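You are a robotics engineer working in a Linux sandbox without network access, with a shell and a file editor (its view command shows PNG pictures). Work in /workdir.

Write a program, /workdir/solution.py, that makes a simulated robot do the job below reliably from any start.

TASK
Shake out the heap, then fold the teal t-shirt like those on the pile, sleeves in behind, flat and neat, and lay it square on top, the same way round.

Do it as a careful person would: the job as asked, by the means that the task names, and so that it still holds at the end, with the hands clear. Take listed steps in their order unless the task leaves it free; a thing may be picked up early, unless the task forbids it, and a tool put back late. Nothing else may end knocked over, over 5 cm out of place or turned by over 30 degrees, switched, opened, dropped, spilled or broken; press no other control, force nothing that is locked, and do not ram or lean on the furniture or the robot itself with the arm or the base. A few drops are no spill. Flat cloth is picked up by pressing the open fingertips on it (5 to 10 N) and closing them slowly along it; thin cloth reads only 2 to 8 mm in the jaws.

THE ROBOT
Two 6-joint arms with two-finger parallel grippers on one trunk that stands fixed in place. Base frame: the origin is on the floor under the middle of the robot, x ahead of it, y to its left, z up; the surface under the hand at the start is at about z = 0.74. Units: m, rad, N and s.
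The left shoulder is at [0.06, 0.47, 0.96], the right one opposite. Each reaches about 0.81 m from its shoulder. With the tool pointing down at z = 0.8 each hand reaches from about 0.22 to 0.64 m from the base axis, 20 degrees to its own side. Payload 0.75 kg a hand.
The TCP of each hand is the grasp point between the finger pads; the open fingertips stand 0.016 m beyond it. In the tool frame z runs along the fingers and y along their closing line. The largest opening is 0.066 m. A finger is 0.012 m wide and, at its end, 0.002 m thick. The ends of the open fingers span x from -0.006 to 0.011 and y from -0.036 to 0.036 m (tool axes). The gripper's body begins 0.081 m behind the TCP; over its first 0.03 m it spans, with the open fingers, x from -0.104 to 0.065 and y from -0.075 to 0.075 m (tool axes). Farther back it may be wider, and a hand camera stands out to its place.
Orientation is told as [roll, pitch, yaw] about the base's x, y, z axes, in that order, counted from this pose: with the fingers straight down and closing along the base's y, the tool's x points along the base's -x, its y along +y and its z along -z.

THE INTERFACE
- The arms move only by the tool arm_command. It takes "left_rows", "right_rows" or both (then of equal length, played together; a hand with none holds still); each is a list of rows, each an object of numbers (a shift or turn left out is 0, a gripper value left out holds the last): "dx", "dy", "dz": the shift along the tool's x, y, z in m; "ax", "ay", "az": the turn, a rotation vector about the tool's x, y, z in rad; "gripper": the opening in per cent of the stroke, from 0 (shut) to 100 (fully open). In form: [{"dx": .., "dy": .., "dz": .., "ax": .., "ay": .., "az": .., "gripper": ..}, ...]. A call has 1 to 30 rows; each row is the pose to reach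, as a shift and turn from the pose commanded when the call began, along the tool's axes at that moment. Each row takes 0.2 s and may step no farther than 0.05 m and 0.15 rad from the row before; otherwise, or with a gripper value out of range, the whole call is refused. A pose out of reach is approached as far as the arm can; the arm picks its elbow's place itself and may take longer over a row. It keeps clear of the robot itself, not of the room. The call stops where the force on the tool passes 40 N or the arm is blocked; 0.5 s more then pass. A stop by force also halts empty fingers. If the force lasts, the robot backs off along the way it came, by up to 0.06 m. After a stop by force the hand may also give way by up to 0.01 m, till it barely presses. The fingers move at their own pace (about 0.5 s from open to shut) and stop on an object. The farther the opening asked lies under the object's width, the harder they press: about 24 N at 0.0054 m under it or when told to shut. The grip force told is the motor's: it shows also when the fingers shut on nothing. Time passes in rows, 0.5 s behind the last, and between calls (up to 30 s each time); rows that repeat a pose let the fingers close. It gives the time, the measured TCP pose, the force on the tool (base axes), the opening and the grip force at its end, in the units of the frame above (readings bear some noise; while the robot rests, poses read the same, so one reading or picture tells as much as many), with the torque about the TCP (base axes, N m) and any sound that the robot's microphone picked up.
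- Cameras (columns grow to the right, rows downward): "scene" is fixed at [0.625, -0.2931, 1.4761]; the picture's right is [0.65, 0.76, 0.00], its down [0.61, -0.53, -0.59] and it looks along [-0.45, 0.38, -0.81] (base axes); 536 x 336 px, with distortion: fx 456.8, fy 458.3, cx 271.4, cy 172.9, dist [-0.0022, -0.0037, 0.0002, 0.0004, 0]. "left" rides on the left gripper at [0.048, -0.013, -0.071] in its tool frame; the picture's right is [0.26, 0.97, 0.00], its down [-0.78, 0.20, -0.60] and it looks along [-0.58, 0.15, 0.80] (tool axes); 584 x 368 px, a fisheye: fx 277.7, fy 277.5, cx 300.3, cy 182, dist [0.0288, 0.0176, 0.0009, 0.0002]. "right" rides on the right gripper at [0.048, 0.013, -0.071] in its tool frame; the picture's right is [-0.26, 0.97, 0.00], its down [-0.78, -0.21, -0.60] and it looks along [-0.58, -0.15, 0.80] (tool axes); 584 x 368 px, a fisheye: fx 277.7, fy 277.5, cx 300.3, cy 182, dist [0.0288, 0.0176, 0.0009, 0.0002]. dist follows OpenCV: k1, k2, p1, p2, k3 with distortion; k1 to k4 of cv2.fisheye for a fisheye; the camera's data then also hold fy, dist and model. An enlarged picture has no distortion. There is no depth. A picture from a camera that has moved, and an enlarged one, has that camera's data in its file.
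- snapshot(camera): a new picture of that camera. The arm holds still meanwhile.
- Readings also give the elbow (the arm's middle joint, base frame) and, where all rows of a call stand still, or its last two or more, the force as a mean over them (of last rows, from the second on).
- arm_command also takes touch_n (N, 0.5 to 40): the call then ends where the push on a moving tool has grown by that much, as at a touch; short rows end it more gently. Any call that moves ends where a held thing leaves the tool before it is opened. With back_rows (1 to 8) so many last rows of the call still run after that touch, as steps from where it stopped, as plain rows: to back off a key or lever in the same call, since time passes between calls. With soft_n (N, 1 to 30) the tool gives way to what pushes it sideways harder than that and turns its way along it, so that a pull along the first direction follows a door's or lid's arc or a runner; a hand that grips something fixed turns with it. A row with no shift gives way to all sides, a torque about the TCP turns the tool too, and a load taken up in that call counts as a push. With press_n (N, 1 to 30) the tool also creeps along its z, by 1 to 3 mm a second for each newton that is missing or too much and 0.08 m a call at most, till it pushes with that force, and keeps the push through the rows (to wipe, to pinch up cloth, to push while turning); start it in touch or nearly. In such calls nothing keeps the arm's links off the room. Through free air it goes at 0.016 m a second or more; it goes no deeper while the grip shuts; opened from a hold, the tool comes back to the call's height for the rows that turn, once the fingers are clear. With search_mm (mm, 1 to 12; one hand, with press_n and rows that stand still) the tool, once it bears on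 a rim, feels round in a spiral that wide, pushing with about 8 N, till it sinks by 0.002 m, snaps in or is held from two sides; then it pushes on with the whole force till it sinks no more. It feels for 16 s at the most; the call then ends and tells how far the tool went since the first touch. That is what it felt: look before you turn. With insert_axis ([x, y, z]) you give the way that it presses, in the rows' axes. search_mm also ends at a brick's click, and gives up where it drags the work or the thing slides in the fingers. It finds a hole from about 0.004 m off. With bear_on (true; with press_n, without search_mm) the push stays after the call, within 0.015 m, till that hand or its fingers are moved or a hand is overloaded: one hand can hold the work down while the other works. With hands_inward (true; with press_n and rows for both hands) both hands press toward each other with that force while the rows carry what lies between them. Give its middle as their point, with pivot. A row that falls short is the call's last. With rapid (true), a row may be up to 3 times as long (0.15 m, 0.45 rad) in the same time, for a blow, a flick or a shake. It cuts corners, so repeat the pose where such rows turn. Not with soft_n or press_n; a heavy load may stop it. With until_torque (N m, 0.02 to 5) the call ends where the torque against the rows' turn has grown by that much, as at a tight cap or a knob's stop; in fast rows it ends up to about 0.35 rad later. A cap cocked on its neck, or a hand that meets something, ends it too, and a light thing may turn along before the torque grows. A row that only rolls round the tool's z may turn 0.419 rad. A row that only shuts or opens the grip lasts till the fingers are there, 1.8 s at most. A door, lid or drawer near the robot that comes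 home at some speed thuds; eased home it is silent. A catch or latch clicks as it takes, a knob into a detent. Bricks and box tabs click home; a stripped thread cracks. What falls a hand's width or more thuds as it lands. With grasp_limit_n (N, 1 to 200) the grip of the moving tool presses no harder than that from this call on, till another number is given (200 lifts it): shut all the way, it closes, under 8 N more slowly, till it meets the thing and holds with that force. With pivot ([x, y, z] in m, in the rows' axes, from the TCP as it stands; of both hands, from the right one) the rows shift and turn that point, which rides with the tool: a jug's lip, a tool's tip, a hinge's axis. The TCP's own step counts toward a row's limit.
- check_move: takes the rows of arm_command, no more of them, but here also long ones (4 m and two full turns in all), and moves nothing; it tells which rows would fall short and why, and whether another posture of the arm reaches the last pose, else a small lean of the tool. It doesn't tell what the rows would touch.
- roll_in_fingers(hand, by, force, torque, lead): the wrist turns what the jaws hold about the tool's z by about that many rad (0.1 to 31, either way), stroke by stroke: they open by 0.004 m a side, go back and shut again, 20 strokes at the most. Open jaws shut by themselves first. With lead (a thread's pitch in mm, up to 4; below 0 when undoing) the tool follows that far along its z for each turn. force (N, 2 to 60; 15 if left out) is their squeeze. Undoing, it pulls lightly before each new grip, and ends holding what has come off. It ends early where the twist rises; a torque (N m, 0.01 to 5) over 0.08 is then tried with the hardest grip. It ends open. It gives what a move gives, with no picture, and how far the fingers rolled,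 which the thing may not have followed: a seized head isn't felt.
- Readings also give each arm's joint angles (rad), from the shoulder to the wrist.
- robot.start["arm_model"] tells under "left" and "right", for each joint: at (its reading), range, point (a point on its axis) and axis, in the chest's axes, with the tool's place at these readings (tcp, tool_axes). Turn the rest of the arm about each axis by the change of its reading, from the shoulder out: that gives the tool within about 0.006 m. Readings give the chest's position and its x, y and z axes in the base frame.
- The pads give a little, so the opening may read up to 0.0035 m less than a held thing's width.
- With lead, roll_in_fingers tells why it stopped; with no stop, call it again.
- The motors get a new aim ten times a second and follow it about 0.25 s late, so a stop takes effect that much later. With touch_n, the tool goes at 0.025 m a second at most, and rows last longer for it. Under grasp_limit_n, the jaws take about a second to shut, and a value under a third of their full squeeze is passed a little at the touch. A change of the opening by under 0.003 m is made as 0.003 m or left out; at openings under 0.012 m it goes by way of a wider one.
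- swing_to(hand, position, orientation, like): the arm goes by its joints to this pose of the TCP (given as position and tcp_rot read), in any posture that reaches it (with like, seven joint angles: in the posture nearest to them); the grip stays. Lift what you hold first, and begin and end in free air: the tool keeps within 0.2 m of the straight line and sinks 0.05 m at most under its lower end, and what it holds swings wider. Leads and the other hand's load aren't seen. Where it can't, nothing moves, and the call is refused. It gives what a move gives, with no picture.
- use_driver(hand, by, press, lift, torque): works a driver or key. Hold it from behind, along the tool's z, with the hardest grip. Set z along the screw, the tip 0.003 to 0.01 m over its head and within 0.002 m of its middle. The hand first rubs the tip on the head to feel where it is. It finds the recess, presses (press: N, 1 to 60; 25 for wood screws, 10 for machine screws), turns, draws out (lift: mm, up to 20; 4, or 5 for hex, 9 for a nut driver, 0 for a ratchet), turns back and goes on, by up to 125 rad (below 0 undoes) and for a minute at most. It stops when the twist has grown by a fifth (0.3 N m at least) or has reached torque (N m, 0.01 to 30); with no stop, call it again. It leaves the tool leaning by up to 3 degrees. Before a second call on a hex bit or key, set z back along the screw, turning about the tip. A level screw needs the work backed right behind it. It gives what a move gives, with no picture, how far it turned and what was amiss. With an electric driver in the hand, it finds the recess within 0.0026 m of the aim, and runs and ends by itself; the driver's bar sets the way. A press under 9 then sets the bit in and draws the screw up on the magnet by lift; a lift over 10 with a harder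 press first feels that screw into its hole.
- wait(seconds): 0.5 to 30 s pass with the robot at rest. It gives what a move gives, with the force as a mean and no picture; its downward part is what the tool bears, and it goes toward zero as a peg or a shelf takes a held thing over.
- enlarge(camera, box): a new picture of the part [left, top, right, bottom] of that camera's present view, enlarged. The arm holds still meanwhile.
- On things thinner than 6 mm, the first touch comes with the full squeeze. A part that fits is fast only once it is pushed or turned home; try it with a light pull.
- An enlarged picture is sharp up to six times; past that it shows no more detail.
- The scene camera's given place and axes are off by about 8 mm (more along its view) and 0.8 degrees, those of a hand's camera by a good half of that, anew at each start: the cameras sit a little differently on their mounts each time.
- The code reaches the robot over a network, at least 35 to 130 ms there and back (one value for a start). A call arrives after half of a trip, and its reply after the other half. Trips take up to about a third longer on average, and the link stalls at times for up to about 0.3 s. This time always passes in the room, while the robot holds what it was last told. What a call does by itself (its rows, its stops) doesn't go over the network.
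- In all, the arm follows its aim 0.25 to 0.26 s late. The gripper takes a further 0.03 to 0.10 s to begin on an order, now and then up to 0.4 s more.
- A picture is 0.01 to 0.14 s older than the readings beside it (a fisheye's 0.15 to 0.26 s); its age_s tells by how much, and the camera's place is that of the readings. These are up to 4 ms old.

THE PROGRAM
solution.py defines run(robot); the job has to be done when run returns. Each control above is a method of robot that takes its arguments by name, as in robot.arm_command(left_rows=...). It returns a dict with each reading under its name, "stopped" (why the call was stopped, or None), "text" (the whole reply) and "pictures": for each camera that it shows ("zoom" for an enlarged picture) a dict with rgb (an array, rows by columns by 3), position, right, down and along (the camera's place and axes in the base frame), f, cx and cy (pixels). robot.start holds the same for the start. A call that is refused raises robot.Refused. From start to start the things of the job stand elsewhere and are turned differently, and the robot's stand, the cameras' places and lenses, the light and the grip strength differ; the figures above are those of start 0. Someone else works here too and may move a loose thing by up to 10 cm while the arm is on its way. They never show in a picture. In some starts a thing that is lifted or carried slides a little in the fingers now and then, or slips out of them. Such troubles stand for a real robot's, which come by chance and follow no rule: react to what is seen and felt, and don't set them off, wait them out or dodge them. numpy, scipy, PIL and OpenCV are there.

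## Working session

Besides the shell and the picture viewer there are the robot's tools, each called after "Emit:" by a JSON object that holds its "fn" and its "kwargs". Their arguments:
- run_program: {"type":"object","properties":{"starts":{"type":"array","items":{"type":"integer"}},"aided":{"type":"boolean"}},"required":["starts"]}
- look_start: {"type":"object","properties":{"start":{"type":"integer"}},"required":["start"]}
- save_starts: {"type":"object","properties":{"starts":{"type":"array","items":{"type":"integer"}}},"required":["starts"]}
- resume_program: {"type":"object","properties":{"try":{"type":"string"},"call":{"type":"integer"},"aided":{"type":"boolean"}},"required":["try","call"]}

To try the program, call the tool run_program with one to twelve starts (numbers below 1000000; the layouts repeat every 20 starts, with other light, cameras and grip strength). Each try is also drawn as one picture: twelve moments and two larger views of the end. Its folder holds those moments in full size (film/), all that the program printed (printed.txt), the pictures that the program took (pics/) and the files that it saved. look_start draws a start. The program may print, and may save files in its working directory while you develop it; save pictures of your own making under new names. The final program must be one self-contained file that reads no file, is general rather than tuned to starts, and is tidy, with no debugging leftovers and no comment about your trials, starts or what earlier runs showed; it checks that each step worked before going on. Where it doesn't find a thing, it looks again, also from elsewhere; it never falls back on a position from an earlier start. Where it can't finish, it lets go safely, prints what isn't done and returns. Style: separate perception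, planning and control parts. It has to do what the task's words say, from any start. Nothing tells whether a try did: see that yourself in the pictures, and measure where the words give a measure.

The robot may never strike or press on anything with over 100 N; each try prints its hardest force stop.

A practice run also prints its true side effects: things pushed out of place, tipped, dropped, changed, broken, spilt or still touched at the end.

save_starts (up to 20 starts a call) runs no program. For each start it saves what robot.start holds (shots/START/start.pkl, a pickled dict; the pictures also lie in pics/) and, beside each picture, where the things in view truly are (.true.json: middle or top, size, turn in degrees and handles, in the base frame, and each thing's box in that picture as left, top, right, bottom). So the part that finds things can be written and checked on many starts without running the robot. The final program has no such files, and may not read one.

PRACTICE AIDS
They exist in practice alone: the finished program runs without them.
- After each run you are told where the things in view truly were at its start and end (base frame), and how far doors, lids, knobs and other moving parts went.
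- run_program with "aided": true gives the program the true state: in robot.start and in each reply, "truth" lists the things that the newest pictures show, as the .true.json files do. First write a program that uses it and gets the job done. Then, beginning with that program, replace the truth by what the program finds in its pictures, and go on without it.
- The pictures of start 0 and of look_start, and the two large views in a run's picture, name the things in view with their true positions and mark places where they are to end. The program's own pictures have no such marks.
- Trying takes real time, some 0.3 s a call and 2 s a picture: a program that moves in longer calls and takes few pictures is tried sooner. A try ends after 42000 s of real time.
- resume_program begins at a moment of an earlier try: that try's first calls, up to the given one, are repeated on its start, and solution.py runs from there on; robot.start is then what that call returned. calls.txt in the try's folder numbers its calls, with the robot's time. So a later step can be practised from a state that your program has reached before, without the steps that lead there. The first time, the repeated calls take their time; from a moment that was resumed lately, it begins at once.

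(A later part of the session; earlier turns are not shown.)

```bash
cd /workdir; cat src/50_job.py
```

```text
# ======================================================================================
# The job
# ======================================================================================

class Job:
    def __init__(self, robot):
        self.body = Body(robot)
        self.eyes, self.hands = Eyes(self.body), Hands(self.body)
        self.forget()

    def forget(self):
        self.held = []  # where the hands last let the shirt go
        self.hangs = 0  # how often in a row it hung from one hand
        self.lays = []  # the holds of the two-handed lays tried since then
        self.last = None  # the lay that left the shirt as it lies
        self.pulls = 0  # how often its sleeves were drawn out since that lay

    def hang(self, cloth):
        points, hangs = plan_hang(cloth, self.held, self.eyes.pile), self.hangs
        self.forget()
        if not points:
            raise Trouble("the shirt is out of reach")
        self.hands.take_tip(points, cloth.centre)
        self.held, self.hangs = [self.hands.hang_out()], hangs + 1

    def lay(self, lay, cloth):
        self.lays.append(lay.hold)
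        self.hands.take(lay, cloth.centre)
        self.held, self.hangs, self.last, self.pulls = [], 0, None, 0
        self.hands.lay_out(lay)
        self.held, self.last = lay.left_at(), lay

    def open_further(self, shirt):
        """One more lay or shake, as the way the shirt lies allows."""
        lay = None
        if (self.hangs or self.lays) and len(self.lays) < 12:
            lay = plan_lay(shirt, self.eyes.pile, self.last)
            if lay is None and self.hangs >= 2 and len(self.held) == 1:
                lay = plan_diagonal(shirt.cloth, self.held[0], self.eyes.pile)
        if lay and all(lay.grips.values()):
            self.lay(lay, shirt.cloth)
        else:
            self.hang(shirt.cloth)

    def draw_out_sleeves(self, shirt, sides):
        """Frees the sleeves that lie tucked under, then draws both cuffs apart."""
        self.pulls += 1
        cloth = shirt.cloth
        for side in sides:
            self.hands.roll(plan_trail(cloth, follow_side(cloth, shirt.flat, side), side, self.eyes.pile), cloth.centre)
            cloth = self.eyes.look(0.006)[1]
        self.hands.pull([plan_pull(cloth, shirt.flat, side, self.eyes.pile) for side in SIDES], cloth.centre)

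    def lies_smooth(self, shirt):
        if not (self.last and self.last.hold == "hem"):
            return False
        return shirt.is_smooth(0.85 if self.lays.count("hem") < 3 and not self.pulls else 0.7, 0.5 if self.pulls else 0.7)

    def spread(self):
        """Shakes the shirt out and lays it face down, collar to the robot, sleeves out; gives the look at it."""
        for _ in range(40):
            try:
                shirt = Shirt(*self.eyes.look(), self.last and self.last.collar)
                tucked = [side for side in SIDES if shirt.sleeve_out(side) < (0.8 if self.pulls < 2 else 0.6)]
                if not self.lies_smooth(shirt) or (tucked and self.pulls >= 3):
                    self.open_further(shirt)
                elif tucked:
                    self.draw_out_sleeves(shirt, tucked)
                else:
                    return shirt
            except Trouble:
                self.hands.let_go()
        raise Trouble("the shirt does not lie flat")

    def fold_sides(self, shirt):
        """Folds the flanks and then the sleeves onto the back; gives the strip that this leaves."""
        cloth, frame = shirt.cloth, shirt.flat
        for side in SIDES:
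            self.hands.roll(plan_flank(cloth, frame, side, self.eyes.pile), cloth.centre)
        for side in SIDES:
            cloth = self.eyes.look(0.008)[1]
            if side == SIDES[0]:
                frame = follow_collar(cloth, frame)
            self.hands.roll(plan_sleeve(cloth, frame, side, self.eyes.pile), cloth.centre)
        cloth = self.eyes.look(0.008)[1]
        return cloth, Strip(cloth, frame)

    def fold_in_half(self, cloth, strip):
        self.hands.halve(Halving(cloth, strip), cloth.centre)
        return Packet(self.eyes.look(0.02)[1], -strip.axes[0])

    def look_again(self, packet):
        return Packet(self.eyes.look(0.02)[1], packet.axes[0])

    def push(self, push):
        self.hands.push(push)
        self.eyes.pile = push.moved

    def bring_pile_in_reach(self, packet):
        for _ in range(5):
            pushes = plan_pushes(packet, self.eyes.pile)
            if not pushes:
                return packet
            self.push(pushes[0])
            packet = self.look_again(packet)
        raise Trouble("the pile is out of reach")

    def clamp(self, packet):
        for back in (0.062, 0.075, 0.085):
            carry = Carry(packet, self.eyes.pile, back)
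            if self.hands.clamp(carry):
                return carry
            self.hands.unclamp()
            packet = self.look_again(packet)
        raise Trouble("the folded shirt could not be taken up")

    def stack(self, packet):
        home = self.eyes.pile.origin
        self.hands.carry(self.clamp(self.bring_pile_in_reach(packet)))
        packet = self.eyes.look_at_pile()
        pushes = pushes_for(self.eyes.pile, self.eyes.pile.local(home), True) or []
        for push in pushes:
            self.push(push)
        return self.eyes.look_at_pile() if pushes else packet

    def do(self):
        self.eyes.calibrate()
        self.stack(self.fold_in_half(*self.fold_sides(self.spread())))


def run(robot):
    job = Job(robot)
    try:
        job.do()
    except Trouble as trouble:
        job.hands.let_go()
        print(f"Not done: {trouble}.")
```

```bash
cd /workdir; cat src/10_kin.py src/15_vision.py
```

```text
import contextlib
import itertools

import cv2
import numpy as np
from scipy import ndimage
from scipy.optimize import least_squares
from scipy.spatial.transform import Rotation

TABLE_Z = 0.74
HANDS = ("left", "right")


class Trouble(Exception):
    """A step did not work out."""


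# ======================================================================================
# Geometry and kinematics
# ======================================================================================

TOOL_DOWN = np.diag([-1.0, 1.0, -1.0])
TIP = 0.016  # the fingertips stand this far beyond the TCP
UP = np.array([0.0, 0.0, 1.0])


def unit(v):
    v = np.asarray(v, float)
    return v / max(np.linalg.norm(v), 1e-12)


def heading(v):
    return float(np.arctan2(v[1], v[0]))


def direction(angle):
    return np.array([np.cos(angle), np.sin(angle)])


def normal(v):
    """The plane vector v turned a quarter turn to the left."""
    return np.array([-v[1], v[0]])


def wrap(angle, period=2 * np.pi):
    return (angle + period / 2) % period - period / 2


def above(xy, height):
    return np.array([xy[0], xy[1], TABLE_Z + height])


def rot_y(a):
    c, s = np.cos(a), np.sin(a)
    return np.array([[c, 0, s], [0, 1, 0], [-s, 0, c]])


def rot_z(a):
    c, s = np.cos(a), np.sin(a)
    return np.array([[c, -s, 0], [s, c, 0], [0, 0, 1]])


def rot_about(vector):
    return cv2.Rodrigues(np.asarray(vector, float))[0]


def rot_vector(matrix):
    return Rotation.from_matrix(matrix).as_rotvec()


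def tool_axes(yaw, lean=0.0):
    """Fingers down, leaning toward the heading yaw, closing level and across it."""
    return rot_z(yaw) @ rot_y(-lean) @ TOOL_DOWN


class Linkage:
    """Kinematics of one arm. A pose is the place of the fingertips and the tool axes."""

    UPPER, CRANK, FOREARM, HAND = 0.3, 0.06, 0.3, 0.1997 + TIP
    JOINTS = [0, 1, 3, 4, 5, 6]  # the readings that belong to real joints
    LOW = np.array([-2.9, -1.7, 0.5, -2.6, 0.12, -2.95])
    HIGH = np.array([2.9, 1.19, 3.0, 2.6, 2.08, 2.95])

    def __init__(self, hand):
        self.sense = -1.0 if hand == "left" else 1.0
        self.shoulder = np.array([0.06, -0.47 * self.sense, 0.96])

    def frames(self, q):
        """Elbow, wrist, fingertips and tool axes at the joint angles q."""
        upper = rot_z(self.sense * q[0]) @ rot_y(q[1])
        elbow = self.shoulder + upper @ [self.CRANK, 0, self.UPPER]
        fore = upper @ rot_y(q[2])
        wrist = elbow + fore[:, 2] * self.FOREARM
        axes = fore @ rot_z(self.sense * q[3]) @ rot_y(q[4]) @ rot_z(self.sense * q[5])
        return elbow, wrist, wrist + axes[:, 2] * self.HAND, axes

    def forward(self, q):
        return self.frames(q)[2:]

    def inverse(self, position, axes):
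        w = position - axes[:, 2] * self.HAND - self.shoulder
        upper, crank = np.hypot(self.UPPER, self.CRANK), np.arctan2(self.CRANK, self.UPPER)
        cosine = (w @ w - upper ** 2 - self.FOREARM ** 2) / (2 * upper * self.FOREARM)
        bend = np.arccos(np.clip(cosine, -1, 1))
        rise = np.arctan2(np.hypot(w[0], w[1]), w[2]) - np.arctan2(
            self.FOREARM * np.sin(bend), upper + self.FOREARM * np.cos(bend))
        yaw = heading(w)
        m = (rot_z(yaw) @ rot_y(rise + bend)).T @ axes
        return np.array([self.sense * yaw, rise - crank, bend + crank,
                         self.sense * np.arctan2(m[1, 2], m[0, 2]),
                         np.arccos(np.clip(m[2, 2], -1, 1)),
                         self.sense * np.arctan2(m[2, 1], -m[2, 0])])

    def reaches(self, position, axes):
        q = self.inverse(position, axes)
        return bool(np.all(q > self.LOW) and np.all(q < self.HIGH))

    def lean_to_reach(self, position, axes):
        """The tool axes, leaned away from the shoulder just as far as the position needs."""
        least_bend = self.LOW[2] + np.interp(position[2] - TABLE_Z, [0.1, 0.3], [0.0, 0.35])

        def stretched(candidate):
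            q = self.inverse(position, candidate)
            return q[2] < least_bend or q[1] > self.HIGH[1] or q[4] > self.HIGH[4]

        if not stretched(axes):
            return axes
        outward = unit(position - self.shoulder)
        turn = unit(np.cross(axes[:, 2], outward)) * np.arccos(axes[:, 2] @ outward)
        low, high = 0.0, next((share for share in np.arange(0.1, 0.95, 0.1)
                               if not stretched(rot_about(turn * share) @ axes)), 0.7)
        for _ in range(8):
            middle = (low + high) / 2
            low, high = (middle, high) if stretched(rot_about(turn * middle) @ axes) else (low, middle)
        return rot_about(turn * high) @ axes

    def give(self, point):
        """How far the fingertips at this point of the table yield to each newton from below."""
        return 0.0042 * float(np.sum((point - self.shoulder[:2]) ** 2))

    def sag(self, q):
        """How far the soft shoulder and elbow yield to the weight of the arm."""
        elbow, wrist, tip, _ = self.frames(q)
        outward = np.append(direction(self.sense * q[0]), 0)
        levers = np.array([(self.shoulder + elbow) / 2, (elbow + wrist) / 2,
                           wrist + 0.417 * (tip - wrist)]) @ outward
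        weights = np.array([7.8, 5.9, 7.4])
        at_shoulder = weights @ (levers - self.shoulder @ outward)
        at_elbow = weights[1:] @ (levers[1:] - elbow @ outward)
        return np.array([0, 0.0034 * at_shoulder, 0.0022 * at_elbow, 0, 0, 0])


LINKAGE = {hand: Linkage(hand) for hand in HANDS}


# ======================================================================================
# Perception: cameras and their calibration
# ======================================================================================

class Grid:
    """A plan of the table as a picture: rows run toward the robot, columns to its right."""

    def __init__(self, x_range, y_range, step):
        self.corner, self.step = np.array([x_range[1], y_range[1]]), step
        rows, columns = (np.arange(round((b - a) / step)) for a, b in (x_range, y_range))
        self.xy = (self.corner - step * np.stack(np.meshgrid(rows, columns, indexing="ij"), -1))
        self.shape = self.xy.shape[:2]

    def cells(self, xy):
        return (self.corner - np.asarray(xy)) / self.step

    def points(self, cells):
        return self.corner - np.asarray(cells) * self.step

    def sample(self, values, xy, order=1):
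        cells = np.moveaxis(self.cells(xy), -1, 0)
        return ndimage.map_coordinates(values, cells, order=order, mode="nearest")

    def fill(self, polygon):
        mask = np.zeros(self.shape, np.uint8)
        cv2.fillPoly(mask, [np.round(self.cells(polygon)[:, ::-1] * 16).astype(np.int32)], 1, shift=4)
        return mask > 0

    def outline(self, mask):
        contours = cv2.findContours(mask.astype(np.uint8), cv2.RETR_EXTERNAL, cv2.CHAIN_APPROX_NONE)[0]
        return self.points(max(contours, key=cv2.contourArea)[:, 0, ::-1])

    def disc(self, radius):
        size = 2 * max(1, round(radius / self.step)) + 1
        return cv2.getStructuringElement(cv2.MORPH_ELLIPSE, (size, size))

    def morph(self, mask, operation, radius):
        return cv2.morphologyEx(mask.astype(np.uint8), operation, self.disc(radius)) > 0

    def area(self, mask):
        return float(np.sum(mask)) * self.step ** 2


class View:
    """A picture of a hand camera with the place it was taken from."""

    def __init__(self, hand, joints, picture):
        self.hand, self.joints, self.rgb = hand, joints, np.array(picture["rgb"], np.uint8)
        self.focal = np.array([picture["f"], picture.get("fy", picture["f"])])
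        self.centre = np.array([picture["cx"], picture["cy"]])
        self.fisheye = picture.get("model") == "fisheye"
        self.distortion = np.array(picture["dist"][:4]) if self.fisheye else None
        u, _, v = np.linalg.svd(np.stack([picture[k] for k in ("right", "down", "along")], 1))
        self.position, self.axes = np.array(picture["position"]), u @ v
        tip, tool = LINKAGE[hand].forward(joints)
        self.in_tool = tool.T @ (self.position - tip), tool.T @ self.axes
        self.clear = np.ones(self.rgb.shape[:2], np.uint8)  # 0 where the fingers hide the room

    def place(self, offsets, mount):
        tip, tool = LINKAGE[self.hand].forward(self.joints + offsets)
        self.position = tip + tool @ (self.in_tool[0] + mount[3:])
        self.axes = tool @ rot_about(mount[:3]) @ self.in_tool[1]

    def spread(self, angle):
        return 1 + angle ** 2 * np.polyval(self.distortion[::-1], angle ** 2)

    def project(self, points):
        local = ((points - self.position) @ self.axes).astype(np.float32)
        off_axis = np.hypot(local[..., 0], local[..., 1]) + 1e-9
        angle = np.minimum(np.arctan2(off_axis, local[..., 2]), 1.45)
        radius = angle * self.spread(angle) if self.fisheye else np.tan(angle)
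        return (local[..., :2] * (radius / off_axis)[..., None] * self.focal + self.centre).astype(np.float32)

    def rays(self, pixels):
        """Directions of the pixels in the camera's own axes."""
        flat = (np.asarray(pixels, float) - self.centre) / self.focal
        radius = np.linalg.norm(flat, axis=-1) + 1e-12
        angle = np.arctan(radius)
        for _ in range(8 if self.fisheye else 0):
            angle = radius / self.spread(angle)
        return np.concatenate([flat * (np.sin(angle) / radius)[..., None], np.cos(angle)[..., None]], -1)

    def box_around(self, points):
        """The part of the picture that shows the points: left, top, right, bottom."""
        pixels, size = self.project(points), self.rgb.shape[1::-1]
        return [int(v) for corner in (pixels.min(0), pixels.max(0)) for v in np.clip(corner, 0, size)]

    def share_clear(self, other):
        """Takes over what the fingers hide from another picture taken at the same place."""
        pixels = np.dstack(np.meshgrid(*map(np.arange, self.rgb.shape[1::-1])))
        there = other.project(self.position + self.rays(pixels) @ self.axes.T)
        self.clear = cv2.remap(other.clear, there, None, cv2.INTER_NEAREST)
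        self.clear[[0, 1, -2, -1]] = self.clear[:, [0, 1, -2, -1]] = 0

    def plan(self, grid, height):
        """The picture laid on a level above the table: its colours and detail (pixels a metre)."""
        points = np.dstack([grid.xy, np.full(grid.shape, TABLE_Z + height)])
        pixels = self.project(points)
        seen = cv2.remap(self.clear, pixels, None, cv2.INTER_NEAREST)
        sight = points - self.position
        detail = seen * self.focal[0] * -sight[..., 2] / np.sum(sight ** 2, -1)
        return cv2.remap(self.rgb, pixels, None, cv2.INTER_CUBIC), detail.astype(np.float32)


def clear_of_fingers(views):
    """The pixels that the open fingers leave free: those that are bright in many of the views."""
    brightness = np.percentile([view.rgb.max(-1) for view in views], 70, axis=0)
    bright = (brightness > 0.5 * np.percentile(brightness, 85)).astype(np.uint8)
    bright = cv2.morphologyEx(bright, cv2.MORPH_OPEN, np.ones((5, 5), np.uint8))
    labels = ndimage.label(bright)[0]
    largest = labels == np.argmax(np.bincount(labels[labels > 0]))
    return cv2.erode(ndimage.binary_fill_holes(largest).astype(np.uint8), np.ones((7, 7), np.uint8),
                     borderValue=0)


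class Texture:
    """The fine markings of the table and of what lies on it, as one view shows them from above."""

    GRID = Grid((0.2, 1.1), (-0.7, 0.7), 0.002)
    HALF = 10  # half the side of a patch, in cells

    def __init__(self, view):
        self.view = view
        colours, detail = view.plan(self.GRID, 0.0)
        seen = (detail > 150).astype(np.float32)
        shades = np.log(colours.astype(np.float32) + 12)
        mean = cv2.GaussianBlur(shades * seen[..., None], (0, 0), 6) / (
            cv2.GaussianBlur(seen, (0, 0), 6)[..., None] + 1e-3)
        self.relief = ((cv2.GaussianBlur(shades, (0, 0), 1.2) - mean) * seen[..., None]).astype(np.float16)
        side = 2 * self.HALF + 1
        self.inside = cv2.erode(seen.astype(np.uint8), np.ones((side, side), np.uint8), borderValue=0)
        grey = self.relief.astype(np.float32).sum(-1)
        strengths = np.sort(cv2.cornerEigenValsAndVecs(grey, 9, 3)[..., :2], -1)
        distinct = (strengths[..., 0] > 0.12 * strengths[..., 1]) & (strengths[..., 0] > 1e-4)
        marks = cv2.goodFeaturesToTrack(grey, 70, 5e-4, 12, blockSize=9,
                                        mask=self.inside * distinct.astype(np.uint8))
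        self.marks = [] if marks is None else marks[:, 0].astype(int)
        wood = is_wood(colours).astype(np.float32)
        self.on_wood = cv2.blur(wood, (side, side)) > 0.7

    def ray(self, cell):
        return self.view.rays(self.view.project(above(self.GRID.points(cell), 0.0)))

    def matches(self, other, reach):
        """For marks found again in the other view: both rays, and whether the mark is on the table."""
        half, found = self.HALF, []
        for x, y in self.marks:
            left, top = max(0, x - reach - half), max(0, y - reach - half)
            window = np.s_[top:y + reach + half + 1, left:x + reach + half + 1]
            inside = other.inside[window][half:-half, half:-half]
            if not inside.any():
                continue
            patch = self.relief[y - half:y + half + 1, x - half:x + half + 1]
            score = inside * cv2.matchTemplate(other.relief[window].astype(np.float32),
                                               patch.astype(np.float32), cv2.TM_CCOEFF_NORMED)
            _, best, _, (i, j) = cv2.minMaxLoc(score)
            if best < 0.75 or min(i, j) < 1 or inside[j - 1:j + 2, i - 1:i + 2].sum() < 9:
                continue
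            fine = [(c - a) / (2 * (2 * b - a - c) + 1e-6)
                    for a, b, c in (score[j - 1:j + 2, i], score[j, i - 1:i + 2])]
            score[max(0, j - 5):j + 6, max(0, i - 5):i + 6] = 0
            if score.max() < best - 0.1:
                cell = [top + half + j + fine[0], left + half + i + fine[1]]
                found.append([*self.ray([y, x]), *other.ray(cell), self.on_wood[y, x]])
        return found


def common_marks(views, reach):
    """Rows of two view numbers, the rays of one mark in both, and whether it is on the table."""
    textures = [Texture(view) for view in views]
    return np.array([[i, j, *match] for j, b in enumerate(textures) for i, a in enumerate(textures[:j])
                     for match in a.matches(b, reach)])


def calibrate(views):
    """Joint offsets and camera mount of each arm that make the views agree, and the share that do."""
    spread = np.tile([0.012, 0.012, 0.012, 0.04, 0.025, 0.04] + [0.005] * 3 + [0.004] * 3, 2)

    def split(values):
        return {hand: (part[:6], part[6:]) for hand, part in zip(HANDS, values.reshape(2, 12))}

    def disagreement(values):
        errors = split(values)
        for view in views:
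            view.place(*errors[view.hand])
        positions = np.array([view.position for view in views])
        axes = np.array([view.axes for view in views])
        spots, slopes, ranges = [], [], []
        for index, rays in ((pairs[:, 0], matches[:, :3]), (pairs[:, 1], matches[:, 3:6])):
            sight = np.einsum("nij,nj->ni", axes[index], rays)
            length = (TABLE_Z - positions[index, 2]) / sight[:, 2]
            spots.append(positions[index, :2] + sight[:, :2] * length[:, None])
            slopes.append(sight[:, :2] / sight[:, 2:])
            ranges.append(-length / sight[:, 2])
        gap = (spots[0] - spots[1]) * (2 * views[0].focal[0] / (ranges[0] + ranges[1]))[:, None]
        parallax = slopes[0] - slopes[1]
        parallax /= np.linalg.norm(parallax, axis=1, keepdims=True) + 1e-9
        return np.array([gap[:, 0] * parallax[:, 1] - gap[:, 1] * parallax[:, 0],
                         np.sum(gap * parallax, 1) * matches[:, 6]])

    values = np.zeros(24)
    for reach, tolerances in ((45, (12, 6, 3, 2)), (14, (2, 1, 0.7))):
        found = common_marks(views, reach)
        if len(found) < 40:
            return split(values), 0.0
        pairs, matches = found[:, :2].astype(int), found[:, 2:]
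        for tolerance in np.repeat(tolerances, 3):
            weights = 1 / np.sqrt(tolerance ** 2 + np.sum(disagreement(values) ** 2, 0))
            values = least_squares(lambda v: np.append(disagreement(v) * weights, v / spread),
                                   values, x_scale=spread, max_nfev=3).x
        agreeing = np.mean(np.hypot(*disagreement(values)) < 2)
    return split(values), float(agreeing)


def is_teal(rgb):
    red, green, blue = np.moveaxis(rgb.astype(np.float32), -1, 0)
    return np.minimum(green, 1.15 * blue) > 1.25 * red + 3


def is_wood(rgb):
    red, green, blue = np.moveaxis(rgb.astype(np.float32), -1, 0)
    return (red > 1.22 * blue) & (green > 0.68 * red) & (red > 0.92 * green) & (red > 50)
```

```bash
cd /workdir; cat src/20_shirt.py
```

```text
# ======================================================================================
# Perception: the pile and the shirt
# ======================================================================================

TABLE = Grid((0.15, 0.95), (-0.68, 0.56), 0.002)
SIDES = (1, -1)  # left and right of a heading


class Frame:
    """A place on the table with a heading. Its coordinates run ahead and to the left."""

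    def __init__(self, origin, angle):
        self.origin, self.angle = np.array(origin, float), float(wrap(angle))
        self.axes = np.array([direction(angle), normal(direction(angle))])

    def world(self, local):
        return self.origin + np.asarray(local, float) @ self.axes

    def local(self, world):
        return (np.asarray(world, float) - self.origin) @ self.axes.T


class Block(Frame):
    """A folded shirt or a pile of them, heading the way of its collar."""

    def __init__(self, origin, angle, length, width, height=0.0):
        super().__init__(origin, angle)
        self.length, self.width, self.height = length, width, height

    def corners(self, margin=0.0):
        half = np.array([self.length, self.width]) / 2 + margin
        return self.world(half * [[1, 1], [1, -1], [-1, -1], [-1, 1]])

    def clearance(self, points):
        """How far the points lie outside the edges; negative inside."""
        beyond = np.abs(self.local(points)) - np.array([self.length, self.width]) / 2
        return np.linalg.norm(np.maximum(beyond, 0), axis=-1) + np.minimum(beyond.max(-1), 0)


def resample(polyline, step):
    run = np.append(0, np.cumsum(np.linalg.norm(np.diff(polyline, axis=0), axis=1)))
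    return np.stack([np.interp(np.arange(0, run[-1], step), run, column) for column in polyline.T], 1)


def teal_cells(views, grid, height):
    """The cells that are teal in every view that sees them, on a level above the table."""
    teal, seen = np.ones(grid.shape, bool), np.zeros(grid.shape, bool)
    for view in views:
        colours, detail = view.plan(grid, height)
        teal &= is_teal(cv2.GaussianBlur(colours, (0, 0), 1)) | (detail <= 0)
        seen |= detail > 0
    return teal & seen


def regions(grid, cells, smallest=0.008):
    """The connected regions of some size, with their holes filled, the largest first."""
    solid = grid.morph(ndimage.binary_fill_holes(grid.morph(cells, cv2.MORPH_CLOSE, 0.002)), cv2.MORPH_OPEN, 0.005)
    labels, count = ndimage.label(solid)
    found = [labels == label for label in range(1, count + 1)]
    return sorted((region for region in found if grid.area(region) > smallest), key=lambda r: -r.sum())


class Cloth:
    """A region of teal cloth with its outline, which runs anticlockwise, and its print."""

    STEP = 0.002

    def __init__(self, grid, region, teal):
        self.grid, self.region = grid, region
        self.area, self.centre = grid.area(region), grid.xy[region].mean(0)
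        rough = ndimage.gaussian_filter1d(grid.outline(region), 0.002 / grid.step, axis=0, mode="wrap")
        if cv2.contourArea(rough.astype(np.float32), oriented=True) < 0:
            rough = rough[::-1]
        self.outline = resample(np.vstack([rough, rough[:1]]), self.STEP)
        self.depth = grid.step * (ndimage.distance_transform_edt(region) - ndimage.distance_transform_edt(~region))
        self.printed = grid.xy[grid.morph(~teal & (self.depth > 0.006), cv2.MORPH_OPEN, 0.003)]
        self.print_area = len(self.printed) * grid.step ** 2

    def extreme(self, way):
        return self.outline[np.argmax(self.outline @ way)]

    def farthest_from(self, point):
        return self.outline[np.argmax(np.linalg.norm(self.outline - point, axis=1))]

    def edge_grip(self, point, inside=0.013, onward=0.0):
        """A place to pinch just inside the outline, so far on from where it passes nearest to the point."""
        index = np.argmin(np.linalg.norm(self.outline - point, axis=1)) + round(onward / self.STEP)
        return self.inset(self.outline[index % len(self.outline)], inside)

    def fit(self, pattern, start):
        """The frame near the start in which the pattern follows the outline best."""
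        values = least_squares(lambda v: self.gaps(Frame(v[:2], v[2]), pattern), [*start.origin, start.angle],
                               loss="cauchy", f_scale=0.008, x_scale=[1, 1, 5], max_nfev=25).x
        return Frame(values[:2], values[2])

    def gaps(self, frame, points):
        return self.grid.sample(self.depth, frame.world(points))

    def tips(self):
        """The corners that stand out of the outline, the sharpest first."""
        disc = self.grid.disc(0.035).astype(np.float32)
        cover = cv2.filter2D(self.region.astype(np.float32), -1, disc / disc.sum(), borderType=cv2.BORDER_CONSTANT)
        share = self.grid.sample(cover, self.outline)
        found = np.flatnonzero((share == ndimage.minimum_filter1d(share, 41, mode="wrap")) & (share < 0.44))
        return self.outline[found[np.argsort(share[found])]]

    def covers(self, polygon):
        """The share of the polygon that lies under the cloth."""
        within = self.grid.area(self.region & self.grid.fill(polygon))
        return within / cv2.contourArea(polygon.astype(np.float32))

    def inset(self, point, distance):
        """The point moved from the outline into the cloth around it."""
        cells = self.grid.xy[self.region]
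        near = cells[np.linalg.norm(cells - point, axis=1) < 0.04]
        return point + distance * unit(near.mean(0) - point)

    def as_block(self, collar_way):
        """The rectangle that the outline follows, heading as near to collar_way as it can."""
        centre, _, degrees = cv2.minAreaRect(self.outline.astype(np.float32) * 1000)
        angle = heading(collar_way) + wrap(np.radians(degrees) - heading(collar_way), np.pi / 2)
        start = [*np.array(centre) / 1000, angle, *np.ptp(Frame((0, 0), angle).local(self.outline), axis=0)]
        fit = least_squares(lambda v: Block(v[:2], *v[2:]).clearance(self.outline), start,
                            loss="cauchy", f_scale=0.005).x
        peaks = Frame(fit[:2], fit[2]).local(self.outline)[:, 0].max() - fit[3] / 2
        return Block(fit[:2] + direction(fit[2]) * peaks / 2, fit[2], fit[3] + peaks, fit[4])

    def edges(self, frame, start, end):
        """How far to the left of the frame's axis its two edges lie between two places along it."""
        ahead, left = frame.local(self.grid.xy[self.region]).T
        slices = [left[np.abs(ahead - place) < 0.003] for place in np.linspace(start, end, 5)]
        slices = [part for part in slices if len(part)] or [np.zeros(1)]
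        return {side: side * float(np.median([np.max(side * part) for part in slices])) for side in SIDES}


def height_of(views, point):
    """The height above the table at which two views agree on the markings about the point."""
    grid = Grid(point[0] + np.array([-0.05, 0.05]), point[1] + np.array([-0.05, 0.05]), 0.002)
    heights = np.arange(0.0, 0.13, 0.002)
    return float(heights[np.argmax([
        cv2.matchTemplate(*(view.plan(grid, height)[0] for view in views[:2]), cv2.TM_CCOEFF_NORMED)[0, 0]
        for height in heights])])


def find_pile(views, known=None):
    """The pile of folded shirts where it lies free, else None; with known, the one like it."""
    teal = teal_cells(views, TABLE, known.height if known else 0.03)
    found = []
    for region in regions(TABLE, teal, 0.02):
        cloth = Cloth(TABLE, region, teal)
        if cloth.print_area < 0.0008:
            continue
        pile = cloth.as_block(cloth.centre - cloth.printed.mean(0))
        misfit = np.percentile(np.abs(pile.clearance(cloth.outline)), 70)
        if known is None and misfit < 0.01:
            pile.height = height_of(views, cloth.printed.mean(0))
            found.append((misfit, pile))
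        elif misfit < 0.01 and max(abs(pile.length - known.length), abs(pile.width - known.width)) < 0.015:
            pile.height = known.height
            found.append((np.linalg.norm(pile.origin - known.origin), pile))
    score, pile = min(found, key=lambda item: item[0], default=(np.inf, None))
    return pile if score < 0.15 else None


def find_cloth(views, grid, height, pile=None):
    """The largest region of teal cloth, beside the pile if that is given, or None."""
    teal = teal_cells(views, grid, height)
    found = regions(grid, teal & ~grid.fill(pile.corners(0.015)) if pile else teal)
    return Cloth(grid, found[0], teal) if found else None


# The flat shirt, from the middle between the collar's peaks: ahead is where the collar points.
NECKLINE = np.array([[-0.008, 0.0], [-0.007, 0.025], [-0.003, 0.044], [0.0, 0.052], [-0.016, 0.064]])
SHOULDER = np.array([[-0.016, 0.064], [-0.046, 0.132]])
ARMHOLE = np.array([[-0.052, 0.132], [-0.085, 0.128], [-0.122, 0.131], [-0.157, 0.142]])
BACK_COLLAR = np.array([[-0.022, 0.0], [-0.021, 0.025], [-0.017, 0.045]])
FRONT_COLLAR = np.array([[-0.062, 0.0], [-0.058, 0.022], [-0.047, 0.042], [-0.03, 0.055]])
SIDE = np.array([[-0.22, 0.158], [-0.42, 0.155]])
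HEM = np.array([[-0.43, 0.0], [-0.43, 0.135]])
CUFF = np.array([[-0.113, 0.234], [-0.191, 0.181]])
SLEEVE = np.vstack([[-0.075, 0.175], CUFF, [-0.175, 0.165]])
CHEST = np.array([-0.16, 0.0])


def on_side(part, side):
    return np.asarray(part) * [1, side]


def both_sides(part, step):
    return np.vstack([resample(on_side(part, side), step) for side in SIDES])


class Stitching:
    """How much each spot of the cloth looks like a seam, for each way that it may run."""

    WAYS = 12

    def __init__(self, views, cloth, height=0.005):
        self.grid = cloth.grid
        inner = (cloth.depth > 0.003).astype(np.float32)
        rows, columns = self.grid.step * np.mgrid[-22:23, -22:23]
        strength = np.zeros((self.WAYS, *self.grid.shape), np.float32)
        for view in views:
            colours, detail = view.plan(self.grid, height)
            valid = inner * cv2.erode((is_teal(colours) & (detail > 0)).astype(np.uint8), np.ones((5, 5), np.uint8))
            if valid.sum() < 1000:
                continue
            shade = np.log(colours[..., 1:].sum(-1, dtype=np.float32) + 8)
            mean = cv2.GaussianBlur(shade * valid, (0, 0), 2.5) / (cv2.GaussianBlur(valid, (0, 0), 2.5) + 1e-3)
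            relief = np.clip(shade - mean, -0.05, 0.05) * valid
            waves = []
            for way in map(direction, np.arange(self.WAYS) * np.pi / self.WAYS):
                along, across = rows * way[0] + columns * way[1], columns * way[0] - rows * way[1]
                kernel = np.exp(-(along / 0.011) ** 2 - (across / 0.006) ** 2 + 2j * np.pi * across / 0.0055)
                waves.append(np.hypot(*(cv2.filter2D(relief, -1, part) for part in (kernel.real, kernel.imag))))
            strength = np.maximum(strength, waves / np.median(np.array(waves)[:, valid > 0]))
        self.seam = np.array([cv2.dilate(np.clip((s - 3) / 3, 0, 1), self.grid.disc(0.005)) for s in strength])

    def along(self, curves):
        """The share of each curve (its points along the last axis but one) that follows a seam."""
        steps = np.gradient(curves, axis=-2)
        ways = np.round(np.arctan2(steps[..., 1], steps[..., 0]) * self.WAYS / np.pi).astype(int) % self.WAYS
        cells = np.clip(np.round(self.grid.cells(curves)).astype(int), 0, np.array(self.grid.shape) - 1)
        return self.seam[ways, cells[..., 0], cells[..., 1]].mean(-1)


def fit_pattern(pattern, pieces):
    """Lays the pattern on each piece: a function that carries other points along, turns, misfits."""
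    model, data = pattern @ [1, 1j], pieces @ [1, 1j]
    middle, middles = model.mean(), data.mean(1, keepdims=True)
    turns = np.exp(1j * np.angle((data - middles) @ np.conj(model - middle)))[:, None]

    def carry(points):
        moved = middles + turns * (points @ [1, 1j] - middle)
        return np.stack([moved.real, moved.imag], -1)

    return carry, np.angle(turns[:, 0]), np.sqrt(np.mean(np.sum((carry(pattern) - pieces) ** 2, -1), 1))


class Yoke(Frame):
    """The stretch of the outline that looks most like the collar between both shoulders."""

    def __init__(self, cloth, stitching):
        outline, count = cloth.outline, len(cloth.outline)
        half = resample(np.vstack([NECKLINE, SHOULDER[1:]]), cloth.STEP)

        def fit(indices):
            pattern = half[np.abs(indices)] * np.stack([np.ones(len(indices)), np.sign(indices)], 1)
            return fit_pattern(pattern, outline[(np.arange(count)[:, None] + indices) % count])

        carry, angles, misfit = fit(np.arange(-40, 41))
        back, front = (np.mean([stitching.along(carry(resample(on_side(collar, side), 0.004))) for side in SIDES], 0)
                       for collar in (BACK_COLLAR, FRONT_COLLAR))
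        terms = {"neck": np.clip(1.5 - misfit / 0.004, -1, 1), "collar": np.maximum(back, front)}
        for side in SIDES:
            carry_side, side_angles, side_misfit = fit(side * np.arange(34, len(half)))
            armhole = resample(on_side(ARMHOLE, side), 0.004)
            terms["armhole", side] = np.max([stitching.along(carry_side(armhole + [0, shift] + np.outer(
                armhole[:, 0] - armhole[0, 0], [0, slant]))) for shift in (-0.016, -0.008, 0, 0.008)
                for slant in (-0.3, -0.15, 0, 0.15, 0.3)], 0)
            terms["shoulder", side] = -np.clip((wrap(side_angles - angles) / 0.7) ** 2
                                               + (side_misfit / 0.008) ** 2, 0, 0.7)
        scores = sum(terms.values())
        best = int(np.argmax(scores))
        super().__init__(carry(np.zeros((1, 2)))[best, 0], angles[best])
        self.score, self.scores, self.terms = float(scores[best]), scores, {k: v[best] for k, v in terms.items()}
        self.front_collar, self.back_collar = front[best], back[best]
        self.shoulders = [cloth.edge_grip(outline[(best + side * 68) % count]) for side in SIDES]


class Flat(Frame):
    """The flat shirt's pattern laid over the cloth, and how well each of its edges is met."""

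    PARTS = {"shoulders": np.vstack([NECKLINE, SHOULDER[1:]]), "sides": SIDE, "hem": HEM}

    def __init__(self, cloth, stitching, headings):
        parts = {name: both_sides(part, 0.01) for name, part in self.PARTS.items()}
        pattern = np.vstack(list(parts.values()))

        def seams(frame):
            return np.mean([max(stitching.along(frame.world(resample(on_side(ARMHOLE, side), 0.004) + [0, shift]))
                                for shift in (-0.016, -0.008, 0, 0.008, 0.016)) for side in SIDES])

        fits = [cloth.fit(pattern, Frame(cloth.centre + 0.21 * direction(angle), angle)) for angle in headings]
        best = max(fits, key=lambda f: np.mean(1 / (1 + (cloth.gaps(f, pattern) / 0.01) ** 2)) + 0.3 * seams(f))
        super().__init__(best.origin, best.angle)
        self.met = {name: float(np.mean(np.abs(cloth.gaps(best, points)) < 0.015)) for name, points in parts.items()}
        self.seams = float(seams(best))
        corners = [cloth.extreme(self.axes.T @ [-1, side]) for side in SIDES]
        self.hem_width = float(np.linalg.norm(corners[0] - corners[1]))
        self.hem = [corner + self.axes.T @ [0.012, -0.015 * side] for corner, side in zip(corners, SIDES)]
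        self.shoulders = [cloth.edge_grip(self.world([-0.04, 0.124 * side])) for side in SIDES]


def find_hem(cloth, stitching):
    """The two corners with a straight, stitched edge of the hem's length between them, or None."""
    def likeness(corners):
        line, across = np.linspace(*corners, 50)[5:-5], normal(unit(corners[1] - corners[0]))
        straight = np.mean(np.abs(cloth.grid.sample(cloth.depth, line)) < 0.02)
        stitched = max(stitching.along(line + shift * across) for shift in np.arange(-0.018, 0.019, 0.004))
        return straight + stitched - ((np.linalg.norm(corners[1] - corners[0]) - 0.3) / 0.08) ** 2

    best = max(itertools.combinations(cloth.tips(), 2), key=likeness, default=None)
    return [cloth.edge_grip(corner, 0.016) for corner in best] if best and likeness(best) > 0.55 else None


def follow_side(cloth, frame, side):
    """The flat shirt's frame as its unfolded side now shows it."""
    return cloth.fit(np.vstack([resample(on_side(part, side), 0.01) for part in Flat.PARTS.values()]), frame)


def follow_collar(cloth, frame):
    """The flat shirt's frame, turned about the hem to where the peaks of the collar now lie."""
    ahead, left = frame.local(cloth.outline).T
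    middle = np.mean([cloth.outline[np.argmax(np.where(np.abs(left - 0.052 * side) < 0.022, ahead, -1))]
                      for side in SIDES], 0)
    if np.linalg.norm(middle - frame.origin) > 0.025:
        return frame
    return Frame(middle, heading(middle - frame.world(HEM[0])))


class Shirt:
    """What one look tells of the unfolded shirt; laid_to is where its collar was laid to point, if it was."""

    def __init__(self, views, cloth, laid_to=None):
        stitching = Stitching(views, cloth)
        as_laid = laid_to is not None and cloth.area > 0.092
        self.cloth, self.yoke, self.hem_corners = cloth, Yoke(cloth, stitching), find_hem(cloth, stitching)
        self.flat = Flat(cloth, stitching, [laid_to] if as_laid else np.arange(12) * np.pi / 6)
        self.lies_flat = as_laid or (cloth.area > 0.105 and self.flat.met["sides"] > 0.7 and self.flat.seams > 0.3)
        self.shows_hem = self.lies_flat and 0.19 < self.flat.hem_width < 0.33
        self.shows_yoke = cloth.area > 0.055 and self.yoke.score > 1.75
        self.frame = self.flat if self.lies_flat else self.yoke
        on_chest = np.sum(np.linalg.norm(cloth.printed - self.frame.world(CHEST), axis=1) < 0.07)
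        self.face_up = on_chest * cloth.grid.step ** 2 > 0.0012 or (
            not self.lies_flat and self.yoke.front_collar > self.yoke.back_collar)

    def hem_is_straight(self):
        return self.shows_hem and self.flat.hem_width > 0.255 and min(self.flat.met["hem"], self.flat.met["sides"]) > 0.85

    def is_smooth(self, edges=0.85, shoulders=0.7):
        """Whether it lies face down with its collar out, its edges in place and no sleeve on its back."""
        met, yoke = self.flat.met, self.yoke
        flipped = any(self.sleeve_out(side) < 0.03 and yoke.terms["armhole", side] < 0.4 for side in SIDES)
        return (self.shows_hem and not self.face_up and self.flat.hem_width > 0.245 and not flipped
                and self.shows_yoke and np.linalg.norm(yoke.origin - self.flat.origin) < 0.035
                and min(met["sides"], met["hem"]) > edges and met["shoulders"] > shoulders)

    def sleeve_out(self, side):
        """The share of the sleeve's place that it fills."""
        return self.cloth.covers(self.flat.world(on_side(SLEEVE, side)))


class Packet(Block):
    """The folded shirt as it shows from above."""

    def __init__(self, cloth, collar_way):
        block = cloth.as_block(collar_way)
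        super().__init__(block.origin, block.angle, block.length, block.width)
        self.cloth = cloth
        self.fill = cloth.area / (self.length * self.width)
        self.sticks_out = float(self.clearance(cloth.outline).max())
        self.print_offset = abs(self.local(cloth.printed.mean(0))[1]) if cloth.print_area > 0.001 else np.inf

    def overhang(self, pile):
        """How far its edges lie from those of the pile, at the most."""
        return float(np.abs(pile.local(self.corners()) - pile.local(pile.corners())).max())
```

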